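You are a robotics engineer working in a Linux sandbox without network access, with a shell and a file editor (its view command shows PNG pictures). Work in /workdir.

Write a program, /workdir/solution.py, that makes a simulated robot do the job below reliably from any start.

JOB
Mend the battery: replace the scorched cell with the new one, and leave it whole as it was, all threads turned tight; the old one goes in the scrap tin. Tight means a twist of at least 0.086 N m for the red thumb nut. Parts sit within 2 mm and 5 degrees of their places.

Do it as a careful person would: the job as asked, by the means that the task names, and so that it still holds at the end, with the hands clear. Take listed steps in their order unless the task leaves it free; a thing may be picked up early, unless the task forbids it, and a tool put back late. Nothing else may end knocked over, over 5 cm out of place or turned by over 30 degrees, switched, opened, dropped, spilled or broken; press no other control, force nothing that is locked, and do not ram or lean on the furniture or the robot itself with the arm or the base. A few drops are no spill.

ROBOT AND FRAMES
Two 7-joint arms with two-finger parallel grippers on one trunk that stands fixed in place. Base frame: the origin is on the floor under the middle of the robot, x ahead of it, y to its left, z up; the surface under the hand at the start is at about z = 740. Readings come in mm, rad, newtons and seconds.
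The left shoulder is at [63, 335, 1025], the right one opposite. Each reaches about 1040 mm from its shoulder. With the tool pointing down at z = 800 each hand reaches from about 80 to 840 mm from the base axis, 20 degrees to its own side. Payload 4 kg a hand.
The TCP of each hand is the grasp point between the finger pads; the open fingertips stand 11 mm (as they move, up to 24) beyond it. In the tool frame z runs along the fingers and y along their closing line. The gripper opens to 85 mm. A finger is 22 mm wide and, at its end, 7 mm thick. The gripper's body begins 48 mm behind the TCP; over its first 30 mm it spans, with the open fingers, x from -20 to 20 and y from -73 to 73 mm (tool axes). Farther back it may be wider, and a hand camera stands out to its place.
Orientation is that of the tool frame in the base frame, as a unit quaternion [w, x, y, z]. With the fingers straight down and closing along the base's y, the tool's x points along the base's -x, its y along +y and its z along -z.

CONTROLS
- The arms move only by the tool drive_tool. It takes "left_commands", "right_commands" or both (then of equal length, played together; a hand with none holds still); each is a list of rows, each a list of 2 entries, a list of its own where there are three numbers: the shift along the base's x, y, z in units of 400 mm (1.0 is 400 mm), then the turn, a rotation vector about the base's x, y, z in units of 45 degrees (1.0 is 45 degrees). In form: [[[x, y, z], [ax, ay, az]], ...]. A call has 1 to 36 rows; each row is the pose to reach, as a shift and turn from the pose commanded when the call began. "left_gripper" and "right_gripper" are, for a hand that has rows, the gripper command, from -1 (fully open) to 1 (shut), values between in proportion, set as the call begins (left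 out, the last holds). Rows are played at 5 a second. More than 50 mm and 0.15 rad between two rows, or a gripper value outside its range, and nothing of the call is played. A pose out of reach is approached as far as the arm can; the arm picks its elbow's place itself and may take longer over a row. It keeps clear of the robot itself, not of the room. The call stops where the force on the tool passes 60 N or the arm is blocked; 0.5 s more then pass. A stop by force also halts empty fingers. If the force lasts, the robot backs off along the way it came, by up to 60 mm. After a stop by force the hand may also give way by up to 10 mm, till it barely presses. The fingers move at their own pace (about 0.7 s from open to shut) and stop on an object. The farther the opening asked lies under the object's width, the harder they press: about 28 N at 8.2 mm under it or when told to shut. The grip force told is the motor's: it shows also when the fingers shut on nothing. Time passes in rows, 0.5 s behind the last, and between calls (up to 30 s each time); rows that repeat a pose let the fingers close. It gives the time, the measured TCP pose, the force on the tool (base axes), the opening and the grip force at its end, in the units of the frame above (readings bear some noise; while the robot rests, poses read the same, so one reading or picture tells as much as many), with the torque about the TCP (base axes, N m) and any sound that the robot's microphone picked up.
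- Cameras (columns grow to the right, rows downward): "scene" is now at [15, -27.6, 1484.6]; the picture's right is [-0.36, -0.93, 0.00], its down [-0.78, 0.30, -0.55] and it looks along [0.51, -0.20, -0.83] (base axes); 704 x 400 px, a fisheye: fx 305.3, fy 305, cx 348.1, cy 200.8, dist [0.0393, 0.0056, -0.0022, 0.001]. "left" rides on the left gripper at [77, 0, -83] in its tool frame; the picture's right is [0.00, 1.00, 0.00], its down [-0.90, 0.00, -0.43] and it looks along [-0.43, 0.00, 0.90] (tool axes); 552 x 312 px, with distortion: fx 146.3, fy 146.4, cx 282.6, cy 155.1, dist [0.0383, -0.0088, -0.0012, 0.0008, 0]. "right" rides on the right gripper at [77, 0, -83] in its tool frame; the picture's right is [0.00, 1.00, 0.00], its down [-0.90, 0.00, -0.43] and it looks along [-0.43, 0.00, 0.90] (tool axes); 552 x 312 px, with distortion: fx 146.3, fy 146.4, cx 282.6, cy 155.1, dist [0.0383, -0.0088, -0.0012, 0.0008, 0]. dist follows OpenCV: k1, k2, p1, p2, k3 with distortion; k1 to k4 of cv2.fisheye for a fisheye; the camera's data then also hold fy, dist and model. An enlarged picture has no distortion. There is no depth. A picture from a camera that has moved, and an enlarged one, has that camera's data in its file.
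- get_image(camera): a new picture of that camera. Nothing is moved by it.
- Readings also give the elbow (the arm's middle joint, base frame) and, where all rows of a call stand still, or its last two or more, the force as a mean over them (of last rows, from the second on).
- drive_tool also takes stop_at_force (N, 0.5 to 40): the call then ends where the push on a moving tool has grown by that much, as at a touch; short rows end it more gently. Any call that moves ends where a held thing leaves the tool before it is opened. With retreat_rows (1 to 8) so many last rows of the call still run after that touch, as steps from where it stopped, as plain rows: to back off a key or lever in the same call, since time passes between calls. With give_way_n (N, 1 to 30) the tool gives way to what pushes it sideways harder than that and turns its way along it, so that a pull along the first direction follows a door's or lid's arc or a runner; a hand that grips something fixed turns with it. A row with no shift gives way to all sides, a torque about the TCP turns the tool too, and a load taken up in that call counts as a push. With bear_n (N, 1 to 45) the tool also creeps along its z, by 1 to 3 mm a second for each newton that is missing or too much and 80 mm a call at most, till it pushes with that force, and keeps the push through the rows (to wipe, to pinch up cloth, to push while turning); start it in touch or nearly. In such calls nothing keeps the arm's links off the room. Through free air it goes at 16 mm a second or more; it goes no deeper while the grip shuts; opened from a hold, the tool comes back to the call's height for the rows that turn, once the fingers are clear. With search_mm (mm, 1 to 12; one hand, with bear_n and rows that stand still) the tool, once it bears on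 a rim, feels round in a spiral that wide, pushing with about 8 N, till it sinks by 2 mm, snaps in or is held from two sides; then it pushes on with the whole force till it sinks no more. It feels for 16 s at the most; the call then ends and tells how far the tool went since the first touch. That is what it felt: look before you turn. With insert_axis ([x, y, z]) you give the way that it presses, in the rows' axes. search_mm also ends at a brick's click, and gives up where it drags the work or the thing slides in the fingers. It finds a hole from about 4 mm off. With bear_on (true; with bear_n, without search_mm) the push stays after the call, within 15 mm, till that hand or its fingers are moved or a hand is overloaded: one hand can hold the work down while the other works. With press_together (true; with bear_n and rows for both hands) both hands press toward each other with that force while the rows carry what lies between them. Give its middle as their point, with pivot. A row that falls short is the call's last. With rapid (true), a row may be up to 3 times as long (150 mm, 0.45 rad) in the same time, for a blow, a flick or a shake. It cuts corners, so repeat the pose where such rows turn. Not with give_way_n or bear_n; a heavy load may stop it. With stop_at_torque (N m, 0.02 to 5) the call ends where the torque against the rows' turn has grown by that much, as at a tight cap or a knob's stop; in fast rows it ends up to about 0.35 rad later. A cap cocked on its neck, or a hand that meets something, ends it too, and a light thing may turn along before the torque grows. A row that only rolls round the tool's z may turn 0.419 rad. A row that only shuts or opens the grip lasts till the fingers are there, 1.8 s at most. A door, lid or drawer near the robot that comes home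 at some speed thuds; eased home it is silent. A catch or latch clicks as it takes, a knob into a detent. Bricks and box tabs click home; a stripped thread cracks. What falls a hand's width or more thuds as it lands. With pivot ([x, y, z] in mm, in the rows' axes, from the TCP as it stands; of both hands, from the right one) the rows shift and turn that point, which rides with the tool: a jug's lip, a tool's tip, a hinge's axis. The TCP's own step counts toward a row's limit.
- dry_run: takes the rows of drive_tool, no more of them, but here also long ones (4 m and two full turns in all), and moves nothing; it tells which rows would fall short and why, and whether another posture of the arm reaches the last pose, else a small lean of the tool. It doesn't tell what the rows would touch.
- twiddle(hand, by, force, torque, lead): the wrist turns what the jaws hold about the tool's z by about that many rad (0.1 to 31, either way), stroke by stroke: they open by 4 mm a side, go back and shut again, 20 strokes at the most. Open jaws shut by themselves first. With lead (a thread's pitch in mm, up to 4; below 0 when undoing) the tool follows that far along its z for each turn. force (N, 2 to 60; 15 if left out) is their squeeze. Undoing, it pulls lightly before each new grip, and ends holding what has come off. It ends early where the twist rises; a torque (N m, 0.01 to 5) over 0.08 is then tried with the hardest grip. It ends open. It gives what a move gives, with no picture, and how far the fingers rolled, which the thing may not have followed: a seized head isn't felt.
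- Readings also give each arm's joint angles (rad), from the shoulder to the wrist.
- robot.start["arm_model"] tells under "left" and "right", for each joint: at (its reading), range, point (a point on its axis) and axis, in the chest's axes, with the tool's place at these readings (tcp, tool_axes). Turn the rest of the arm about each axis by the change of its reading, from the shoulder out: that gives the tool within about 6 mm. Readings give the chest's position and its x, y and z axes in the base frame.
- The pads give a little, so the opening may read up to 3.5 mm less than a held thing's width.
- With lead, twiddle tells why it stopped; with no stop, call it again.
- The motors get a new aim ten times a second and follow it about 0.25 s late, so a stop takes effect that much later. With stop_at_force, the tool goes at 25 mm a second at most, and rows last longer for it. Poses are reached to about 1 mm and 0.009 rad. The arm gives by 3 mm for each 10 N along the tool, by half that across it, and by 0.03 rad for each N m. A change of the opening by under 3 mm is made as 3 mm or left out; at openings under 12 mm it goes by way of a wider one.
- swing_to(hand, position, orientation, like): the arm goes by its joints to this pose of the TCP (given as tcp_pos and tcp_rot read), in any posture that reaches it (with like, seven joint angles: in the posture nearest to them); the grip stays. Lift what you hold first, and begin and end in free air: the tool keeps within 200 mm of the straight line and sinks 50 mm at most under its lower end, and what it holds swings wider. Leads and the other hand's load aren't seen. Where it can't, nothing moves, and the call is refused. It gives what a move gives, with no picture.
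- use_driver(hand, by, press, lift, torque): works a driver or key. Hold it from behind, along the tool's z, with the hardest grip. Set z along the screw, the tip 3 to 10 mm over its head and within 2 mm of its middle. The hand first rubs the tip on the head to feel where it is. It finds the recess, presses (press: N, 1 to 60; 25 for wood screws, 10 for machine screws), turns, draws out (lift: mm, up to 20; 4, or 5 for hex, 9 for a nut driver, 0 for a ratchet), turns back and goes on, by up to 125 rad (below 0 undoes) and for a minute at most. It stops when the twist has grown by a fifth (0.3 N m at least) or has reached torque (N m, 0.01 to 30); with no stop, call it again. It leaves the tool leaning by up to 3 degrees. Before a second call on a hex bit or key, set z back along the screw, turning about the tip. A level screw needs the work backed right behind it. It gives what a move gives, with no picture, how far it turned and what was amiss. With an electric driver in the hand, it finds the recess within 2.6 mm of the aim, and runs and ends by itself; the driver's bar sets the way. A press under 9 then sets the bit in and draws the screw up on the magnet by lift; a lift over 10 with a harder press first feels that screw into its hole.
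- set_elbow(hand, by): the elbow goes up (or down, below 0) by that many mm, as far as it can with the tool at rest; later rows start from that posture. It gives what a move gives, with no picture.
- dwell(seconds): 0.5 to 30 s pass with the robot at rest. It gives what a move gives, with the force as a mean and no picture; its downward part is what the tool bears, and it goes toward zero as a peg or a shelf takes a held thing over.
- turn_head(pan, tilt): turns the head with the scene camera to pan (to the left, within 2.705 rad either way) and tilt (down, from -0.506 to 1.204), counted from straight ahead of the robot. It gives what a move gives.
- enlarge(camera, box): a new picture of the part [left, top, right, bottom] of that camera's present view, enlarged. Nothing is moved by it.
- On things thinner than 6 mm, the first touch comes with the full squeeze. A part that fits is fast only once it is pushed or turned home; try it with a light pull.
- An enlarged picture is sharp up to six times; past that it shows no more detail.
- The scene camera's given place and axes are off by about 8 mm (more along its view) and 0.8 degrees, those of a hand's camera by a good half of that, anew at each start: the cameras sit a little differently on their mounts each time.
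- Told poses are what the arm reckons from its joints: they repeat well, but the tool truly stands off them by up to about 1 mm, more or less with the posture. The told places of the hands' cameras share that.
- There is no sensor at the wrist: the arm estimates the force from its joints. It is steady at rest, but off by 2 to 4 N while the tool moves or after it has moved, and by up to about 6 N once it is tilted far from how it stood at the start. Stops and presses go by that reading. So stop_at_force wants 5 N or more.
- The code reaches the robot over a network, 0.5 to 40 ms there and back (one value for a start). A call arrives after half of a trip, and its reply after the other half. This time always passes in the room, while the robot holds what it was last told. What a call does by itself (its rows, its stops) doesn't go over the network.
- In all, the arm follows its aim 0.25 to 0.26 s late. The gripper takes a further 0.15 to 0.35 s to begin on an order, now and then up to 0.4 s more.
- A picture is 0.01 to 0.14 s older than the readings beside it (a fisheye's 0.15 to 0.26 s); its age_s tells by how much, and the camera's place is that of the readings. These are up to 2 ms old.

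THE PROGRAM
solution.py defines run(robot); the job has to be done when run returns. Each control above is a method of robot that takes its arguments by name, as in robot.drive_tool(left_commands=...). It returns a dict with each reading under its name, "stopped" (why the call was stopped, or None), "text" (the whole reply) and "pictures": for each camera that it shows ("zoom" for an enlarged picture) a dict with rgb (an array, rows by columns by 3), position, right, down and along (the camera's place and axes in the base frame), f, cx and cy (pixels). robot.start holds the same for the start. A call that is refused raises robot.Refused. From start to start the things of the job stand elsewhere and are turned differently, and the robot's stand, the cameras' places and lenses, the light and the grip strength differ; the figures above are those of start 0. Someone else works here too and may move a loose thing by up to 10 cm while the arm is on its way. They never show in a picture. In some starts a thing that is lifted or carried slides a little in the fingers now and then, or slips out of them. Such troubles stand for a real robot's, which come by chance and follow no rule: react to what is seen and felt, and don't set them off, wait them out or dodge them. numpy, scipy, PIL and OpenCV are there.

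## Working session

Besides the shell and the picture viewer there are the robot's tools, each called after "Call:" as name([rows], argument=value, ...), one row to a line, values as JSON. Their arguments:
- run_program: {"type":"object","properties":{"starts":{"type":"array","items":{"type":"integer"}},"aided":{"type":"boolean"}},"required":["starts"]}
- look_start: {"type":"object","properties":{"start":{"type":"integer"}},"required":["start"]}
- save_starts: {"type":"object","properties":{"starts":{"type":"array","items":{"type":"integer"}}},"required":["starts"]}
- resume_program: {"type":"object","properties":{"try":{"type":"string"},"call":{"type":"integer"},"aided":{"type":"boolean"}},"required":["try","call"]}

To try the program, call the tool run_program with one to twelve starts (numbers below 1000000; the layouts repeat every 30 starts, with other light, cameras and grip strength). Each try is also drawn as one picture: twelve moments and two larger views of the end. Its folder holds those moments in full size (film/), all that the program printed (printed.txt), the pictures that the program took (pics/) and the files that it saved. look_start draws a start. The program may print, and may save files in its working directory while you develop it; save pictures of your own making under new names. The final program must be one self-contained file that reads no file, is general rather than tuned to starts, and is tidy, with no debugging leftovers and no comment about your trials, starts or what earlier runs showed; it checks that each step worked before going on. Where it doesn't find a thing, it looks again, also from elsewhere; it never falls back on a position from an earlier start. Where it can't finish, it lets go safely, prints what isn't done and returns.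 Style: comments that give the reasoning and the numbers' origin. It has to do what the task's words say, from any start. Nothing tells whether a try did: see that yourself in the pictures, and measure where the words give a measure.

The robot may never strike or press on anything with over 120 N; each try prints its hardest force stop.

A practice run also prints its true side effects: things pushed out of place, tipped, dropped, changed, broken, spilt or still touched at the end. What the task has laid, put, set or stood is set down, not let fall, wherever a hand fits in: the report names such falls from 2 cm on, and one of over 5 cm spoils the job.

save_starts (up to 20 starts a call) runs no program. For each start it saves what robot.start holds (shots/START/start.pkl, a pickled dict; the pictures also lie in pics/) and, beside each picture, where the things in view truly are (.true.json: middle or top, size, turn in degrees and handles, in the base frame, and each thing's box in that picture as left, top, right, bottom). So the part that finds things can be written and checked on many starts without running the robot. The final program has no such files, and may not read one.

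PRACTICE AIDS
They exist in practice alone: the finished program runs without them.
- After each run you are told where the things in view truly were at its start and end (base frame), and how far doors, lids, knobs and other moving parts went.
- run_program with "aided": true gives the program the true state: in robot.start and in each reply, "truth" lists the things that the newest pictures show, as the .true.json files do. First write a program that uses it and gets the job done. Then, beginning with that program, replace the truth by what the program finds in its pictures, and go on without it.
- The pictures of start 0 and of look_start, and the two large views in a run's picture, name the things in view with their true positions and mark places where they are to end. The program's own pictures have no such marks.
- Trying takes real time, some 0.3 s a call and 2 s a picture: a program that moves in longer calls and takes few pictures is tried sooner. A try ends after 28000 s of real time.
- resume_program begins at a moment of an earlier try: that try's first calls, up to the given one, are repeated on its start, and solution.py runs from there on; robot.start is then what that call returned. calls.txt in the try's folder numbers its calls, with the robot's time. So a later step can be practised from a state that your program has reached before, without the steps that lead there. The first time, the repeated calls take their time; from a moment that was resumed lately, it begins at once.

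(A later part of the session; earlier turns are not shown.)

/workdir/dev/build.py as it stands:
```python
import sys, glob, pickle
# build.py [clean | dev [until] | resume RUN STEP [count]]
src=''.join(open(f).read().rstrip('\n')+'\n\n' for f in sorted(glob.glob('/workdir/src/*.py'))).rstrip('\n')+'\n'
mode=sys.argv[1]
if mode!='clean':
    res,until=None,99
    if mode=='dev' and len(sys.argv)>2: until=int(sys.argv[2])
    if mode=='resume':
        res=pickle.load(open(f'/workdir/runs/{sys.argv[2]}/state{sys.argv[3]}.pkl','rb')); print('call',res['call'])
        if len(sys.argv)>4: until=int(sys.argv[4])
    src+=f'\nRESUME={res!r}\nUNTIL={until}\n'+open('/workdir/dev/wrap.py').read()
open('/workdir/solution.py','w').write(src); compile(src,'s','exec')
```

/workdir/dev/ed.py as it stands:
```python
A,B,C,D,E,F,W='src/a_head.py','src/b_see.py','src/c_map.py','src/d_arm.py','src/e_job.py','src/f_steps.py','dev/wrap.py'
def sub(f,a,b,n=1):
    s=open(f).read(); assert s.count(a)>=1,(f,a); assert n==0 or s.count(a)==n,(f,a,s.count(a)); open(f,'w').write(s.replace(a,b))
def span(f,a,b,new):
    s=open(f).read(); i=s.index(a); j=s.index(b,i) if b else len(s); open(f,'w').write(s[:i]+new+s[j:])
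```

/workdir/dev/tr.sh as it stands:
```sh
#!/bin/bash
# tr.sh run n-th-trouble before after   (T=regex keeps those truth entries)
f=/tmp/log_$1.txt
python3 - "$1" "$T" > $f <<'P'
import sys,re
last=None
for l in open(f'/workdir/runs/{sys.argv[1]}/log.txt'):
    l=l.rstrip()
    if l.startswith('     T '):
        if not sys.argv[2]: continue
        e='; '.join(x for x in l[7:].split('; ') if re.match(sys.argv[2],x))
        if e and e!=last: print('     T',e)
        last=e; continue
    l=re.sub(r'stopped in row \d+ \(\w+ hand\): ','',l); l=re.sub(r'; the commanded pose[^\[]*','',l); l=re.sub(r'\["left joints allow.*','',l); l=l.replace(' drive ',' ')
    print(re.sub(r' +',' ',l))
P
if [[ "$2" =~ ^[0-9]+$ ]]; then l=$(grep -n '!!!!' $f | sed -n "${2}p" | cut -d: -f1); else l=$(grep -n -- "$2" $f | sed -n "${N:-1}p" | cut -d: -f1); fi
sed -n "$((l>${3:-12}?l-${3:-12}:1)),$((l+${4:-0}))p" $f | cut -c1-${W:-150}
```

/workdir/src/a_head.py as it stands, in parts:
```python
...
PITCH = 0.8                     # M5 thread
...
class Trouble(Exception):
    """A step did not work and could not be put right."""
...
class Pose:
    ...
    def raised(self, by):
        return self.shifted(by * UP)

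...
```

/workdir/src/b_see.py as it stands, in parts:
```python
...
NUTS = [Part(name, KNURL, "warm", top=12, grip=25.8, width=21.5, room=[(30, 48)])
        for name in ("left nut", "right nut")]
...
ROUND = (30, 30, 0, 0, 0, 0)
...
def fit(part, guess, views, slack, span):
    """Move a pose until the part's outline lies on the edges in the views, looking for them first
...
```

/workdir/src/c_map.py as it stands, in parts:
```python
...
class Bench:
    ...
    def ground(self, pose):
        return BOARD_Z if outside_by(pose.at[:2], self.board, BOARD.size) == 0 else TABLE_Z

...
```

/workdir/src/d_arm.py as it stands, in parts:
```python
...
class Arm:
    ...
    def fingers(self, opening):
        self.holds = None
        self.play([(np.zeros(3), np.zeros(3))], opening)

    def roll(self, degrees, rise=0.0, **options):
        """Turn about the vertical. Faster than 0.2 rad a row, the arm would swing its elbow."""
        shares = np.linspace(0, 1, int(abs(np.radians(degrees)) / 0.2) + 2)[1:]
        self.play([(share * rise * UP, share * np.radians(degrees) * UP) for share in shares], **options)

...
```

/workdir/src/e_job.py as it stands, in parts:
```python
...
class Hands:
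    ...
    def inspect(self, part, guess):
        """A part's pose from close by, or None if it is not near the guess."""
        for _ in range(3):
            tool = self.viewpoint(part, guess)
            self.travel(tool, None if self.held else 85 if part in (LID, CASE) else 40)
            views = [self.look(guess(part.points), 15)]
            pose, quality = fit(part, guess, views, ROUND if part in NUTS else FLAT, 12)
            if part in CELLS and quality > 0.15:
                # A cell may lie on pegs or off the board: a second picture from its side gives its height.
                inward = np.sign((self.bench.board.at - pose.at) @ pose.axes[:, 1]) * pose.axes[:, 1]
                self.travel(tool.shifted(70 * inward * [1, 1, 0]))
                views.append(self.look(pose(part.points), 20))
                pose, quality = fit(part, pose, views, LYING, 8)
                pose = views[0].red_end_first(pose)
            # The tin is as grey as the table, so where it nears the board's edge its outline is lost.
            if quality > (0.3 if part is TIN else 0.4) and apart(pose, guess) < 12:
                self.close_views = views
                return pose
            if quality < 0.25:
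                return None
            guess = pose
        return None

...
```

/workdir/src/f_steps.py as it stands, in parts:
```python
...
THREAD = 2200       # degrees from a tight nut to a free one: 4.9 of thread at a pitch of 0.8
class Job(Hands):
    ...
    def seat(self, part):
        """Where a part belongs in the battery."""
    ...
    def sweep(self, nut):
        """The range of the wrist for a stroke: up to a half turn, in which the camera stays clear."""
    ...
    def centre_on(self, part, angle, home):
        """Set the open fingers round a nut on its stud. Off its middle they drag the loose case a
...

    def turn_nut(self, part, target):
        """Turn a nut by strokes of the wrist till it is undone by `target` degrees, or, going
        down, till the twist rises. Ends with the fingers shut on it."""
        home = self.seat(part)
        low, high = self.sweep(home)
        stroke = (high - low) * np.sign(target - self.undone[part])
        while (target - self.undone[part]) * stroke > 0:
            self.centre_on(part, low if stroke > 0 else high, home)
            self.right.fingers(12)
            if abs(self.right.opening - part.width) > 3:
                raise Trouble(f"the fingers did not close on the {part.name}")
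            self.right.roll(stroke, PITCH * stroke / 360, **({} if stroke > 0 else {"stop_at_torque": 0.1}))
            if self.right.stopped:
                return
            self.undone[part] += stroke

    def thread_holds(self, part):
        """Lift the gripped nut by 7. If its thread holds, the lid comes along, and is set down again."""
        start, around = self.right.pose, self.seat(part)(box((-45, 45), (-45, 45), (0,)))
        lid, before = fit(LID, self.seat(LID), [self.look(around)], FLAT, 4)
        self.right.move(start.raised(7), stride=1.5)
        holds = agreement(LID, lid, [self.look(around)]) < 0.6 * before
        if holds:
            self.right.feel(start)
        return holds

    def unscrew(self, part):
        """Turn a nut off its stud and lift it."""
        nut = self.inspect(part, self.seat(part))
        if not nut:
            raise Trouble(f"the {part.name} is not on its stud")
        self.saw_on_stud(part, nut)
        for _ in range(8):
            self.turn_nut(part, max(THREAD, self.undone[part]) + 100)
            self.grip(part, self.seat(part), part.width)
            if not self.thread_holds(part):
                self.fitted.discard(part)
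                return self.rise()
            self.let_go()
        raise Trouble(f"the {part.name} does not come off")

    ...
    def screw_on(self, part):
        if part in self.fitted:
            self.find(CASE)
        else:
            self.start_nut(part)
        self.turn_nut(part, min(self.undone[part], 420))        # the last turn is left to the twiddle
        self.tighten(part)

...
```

```bash
cd /workdir && W=150 T='nut' dev/tr.sh 021_start7 '^ 438 ' 2 42; W=190 T='zzz' dev/tr.sh 021_start7 '^ 476 ' 0 16; W=150 T='nut' dev/tr.sh 021_start7 '==== 10' 0 16
```

```text
 > start_nut left nut
 > find left nut
 438 735s r 450.3 -366.4 856.1 y103.1 t0.3 w40.5 F [ 0.3 0.5 -0.9] j7 -66 ey -335
 fit left nut [439] 449.3 -366.2 750.0 y-76.7 t0.0 d [-0.1 -0.8 0. ] q0.54
 < find 449.3 -366.2 750.0 y-76.7 t0.0
 > pick left nut 449.3 -366.2 750.0 y-76.7 t0.0
 440 736s r 448.9 -366.2 856.1 y103.5 t0.4 w34.5 F [ 0.9 1.8 -0.8] j7 -66 ey -337
     T nut 428 -285 756 y38 t0; nut 402 -536 756 y-1 t0
 441 740s r 449.0 -365.9 785.8 y103.1 t0.4 w34.5 F [ 1.6 -2. 0. ] j7 -66 ey -343 g9.0
 442 742s r 449.5 -366.6 774.9 y103.6 t0.2 w34.5 F [ 1.8 -0.5 1.1] j7 -65 ey -347 g9.0
 443 743s r 449.4 -366.5 775.0 y103.6 t0.5 w0.0 F [ 1.5 -1. 1.5] j7 -65 ey -345
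 444 745s r 449.4 -366.5 775.0 y103.6 t0.5 w30.0 F [ 1.7 -1.1 1.4] j7 -65 ey -345
!!!! TROUBLE 444 pick the fingers did not close on the left nut
 > free_hands
 445 746s r 449.4 -366.5 775.0 y103.6 t0.5 w30.0 F [ 1.7 -0.8 1.4] j7 -65 ey -345
 446 747s r 449.3 -366.6 856.3 y103.6 t0.5 w30.0 F [ 2.6 -0.2 -0.9] j7 -67 ey -337
 > unbrace
==== 9 screw on the left nut attempt 1 call 446 t 747.1
 > start_nut left nut
 > find left nut
 447 748s r 449.7 -366.7 856.4 y103.1 t0.2 w39.9 F [ 0.5 0.1 -0.9] j7 -67 ey -337
 fit left nut [448] 449.3 -366.2 750.0 y-76.7 t0.0 d [0. 0. 0.] q0.00
 > survey
 449 750s r 366.7 -315.9 1019.6 y90.0 t0.4 w84.9 F [ 1.2 -1.4 -0.8] j7 -91 ey -333
 451 752s r 367.0 -456.8 1020.0 y90.2 t0.1 w84.9 F [1.3 0.5 0.1] j7 -65 ey -339
 fit board [450, 452] 406.9 -416.9 750.0 y5.5 t0.0 d [ 0.1 -2. 0. ] q0.85
 453 756s r 429.0 -283.2 856.0 y180.0 t0.3 w40.5 F [ 0.4 -0.9 1. ] j7 -9 ey -322
 fit left nut [454] 428.6 -284.7 750.0 y-0.0 t0.0 d [ 0.6 -0.7 0. ] q0.72
 < find 428.6 -284.7 750.0 y-0.0 t0.0
 > pick left nut 428.6 -284.7 750.0 y0.0 t0.0
 455 757s r 428.2 -284.9 855.8 y179.9 t0.4 w34.5 F [-0.2 0. 0.6] j7 -9 ey -321
 456 761s r 428.0 -284.9 786.3 y179.9 t0.2 w34.5 F [ 3.1 -0.9 2.1] j7 -9 ey -315 g9.0
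 457 763s r 429.2 -284.2 775.7 y179.9 t0.2 w34.5 F [ 2.5 -0.4 0.9] j7 -10 ey -313 g9.0
     T nut 428 -284 758 y42 t2; nut 402 -536 756 y-1 t0
 458 764s r 429.2 -284.3 775.6 y179.9 t0.2 w21.6 F [ 2.6 -0.3 1.1] j7 -10 ey -313
     T nut 428 -285 782 y42 t2; nut 402 -536 756 y-1 t0
 459 767s r 429.2 -284.6 799.8 y179.9 t0.2 w21.6 F [ 0.1 0.1 -1.8] j7 -9 ey -316
     T nut 428 -285 841 y44 t0; nut 402 -536 756 y-1 t0
 460 768s r 428.8 -284.8 855.9 y179.9 t0.2 w21.3 F [0.8 1.3 0.5] j7 -9 ey -322
 > find case
     T nut 370 -418 841 y44 t1; nut 402 -536 756 y-1 t0
 461 770s r 370.8 -417.5 855.9 y-180.0 t0.5 w21.3 F [ 1. 1.6 -0.4] j7 14 ey -375
 fit lid [462] 371.6 -417.4 783.0 y-76.7 t0.0 d [0.1 0.5 0. ] q1.00
 < find 371.6 -417.4 750.0 y-76.7 t0.0
 > sweep 357.3 -357.1 791.9 y-76.7 t0.0
 476 787s r 356.9 -356.6 813.1 y39.2 t0.6 w21.3 F [ 1.2 0.1 -0.7] j7 -97 ey -246 g9.0
 < thread_holds True
 477 788s r 357.0 -356.6 813.0 y39.2 t0.4 w30.0 F [ 1.6 -0.3 0. ] j7 -96 ey -249
 > turn_nut left nut 420
 > sweep 356.8 -356.5 791.5 y-76.7 t0.0
 < sweep (-110, 70)
 478 792s r 357.2 -357.0 812.9 y-140.0 t0.1 w30.0 F [ 0.6 -0.5 -1.5] j7 34 ey -377
 fit left nut [479] 356.9 -356.2 791.5 y-76.7 t0.0 d [-0.3 0.2 0. ] q0.90
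 480 794s r 356.3 -356.0 817.5 y-140.1 t0.1 w30.0 F [ 0. 0.1 -3.1] j7 34 ey -376
 481 795s r 356.8 -356.3 817.7 y-140.2 t0.1 w21.3 F [ 1.8 -1.3 -2.5] j7 34 ey -376
 482 796s r 356.8 -356.3 817.6 y-162.9 t0.1 w21.3 F [ 0.3 -0.5 -0.4] j7 18 ey -361 STOP the torque grew by the amount asked
 > tighten left nut
 > sweep 356.9 -356.2 791.5 y-76.7 t0.0
 < sweep (-110, 70)
 483 797s r 356.8 -356.3 817.6 y-162.9 t0.1 w32.4 F [ 0. -0.2 -0.7] j7 18 ey -361
 484 798s r 356.8 -356.4 817.9 y-140.1 t0.3 w32.4 F [ 2.1 0.5 -1.4] j7 34 ey -375
 fit left nut [485] 356.7 -356.0 791.5 y-76.7 t0.0 d [-0.2 -0.1 0. ] q0.83
==== 10 screw on the right nut attempt 0 call 536 t 985.1
 > start_nut right nut
 > find right nut
 537 990s r 403.6 -538.5 855.7 y75.2 t0.2 w39.6 F [ 2.5 1.2 -0.5] j7 -56 ey -380
 fit right nut [538] 401.8 -536.7 750.0 y-105.0 t0.0 d [-1.4 -1.4 0. ] q0.56
 < find 401.8 -536.7 750.0 y-105.0 t0.0
 > pick right nut 401.8 -536.7 750.0 y-105.0 t0.0
 539 991s r 401.9 -536.6 856.5 y75.2 t0.2 w34.8 F [ 2.7 -0.1 -1.2] j7 -56 ey -379
 540 995s r 401.5 -536.6 785.2 y74.7 t0.0 w34.8 F [1.7 0.8 2.3] j7 -51 ey -406 g9.0
 541 996s r 401.8 -536.6 776.4 y75.3 t0.1 w34.8 F [0.6 1. 3.1] j7 -50 ey -411 g9.0
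     T nut 354 -351 793 y58 t0; nut 401 -536 758 y0 t1
 542 998s r 401.8 -536.6 776.4 y75.3 t0.1 w21.3 F [0.6 1. 3.1] j7 -50 ey -411
     T nut 354 -351 793 y58 t0; nut 401 -536 782 y0 t1
 543 1000s r 401.7 -536.6 800.9 y75.3 t0.1 w21.3 F [ 1.3 0.7 -0.7] j7 -52 ey -400
     T nut 354 -351 793 y58 t0; nut 401 -537 837 y0 t1
 544 1002s r 402.0 -537.3 855.7 y75.3 t0.2 w21.3 F [ 1. 0.8 -0.2] j7 -56 ey -379
 > find case
```

```bash
cd /workdir && python3 - <<'P'
exec(open('dev/ed.py').read())
span(F,'    def turn_nut(','    def thread_holds(','''    def undo(self, part, degrees):
        """Undo a nut by strokes of the wrist, that far from tight. Ends with the fingers shut on it."""
        home = self.seat(part)
        low, high = self.sweep(home)
        while self.undone[part] < degrees:
            self.centre_on(part, low, home)
            self.right.fingers(12)
            if abs(self.right.opening - part.width) > 3:
                raise Trouble(f"the fingers did not close on the {part.name}")
            self.right.roll(high - low, PITCH * (high - low) / 360)
            self.undone[part] += high - low

''')
sub(F,'self.turn_nut(part, max(THREAD','self.undo(part, max(THREAD')
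sub(F,'''        self.turn_nut(part, min(self.undone[part], 420))        # the last turn is left to the twiddle
''','')
sub(D,'def roll(self, degrees, rise=0.0, **options):','def roll(self, degrees, rise=0.0):')
sub(D,'for share in shares], **options)','for share in shares])')
sub(W,'turn_nut','undo')
sub(E,'''            if part in CELLS and quality > 0.15:''','''            if part in NUTS and part not in self.fitted and self.bench.ground(pose) != pose.at[2]:
                pose, quality = fit(part, pose.raised(self.bench.ground(pose) - pose.at[2]), views, ROUND, 12)
            if part in CELLS and quality > 0.15:''')
P
python3 dev/build.py dev
```

```text
(no output)
```

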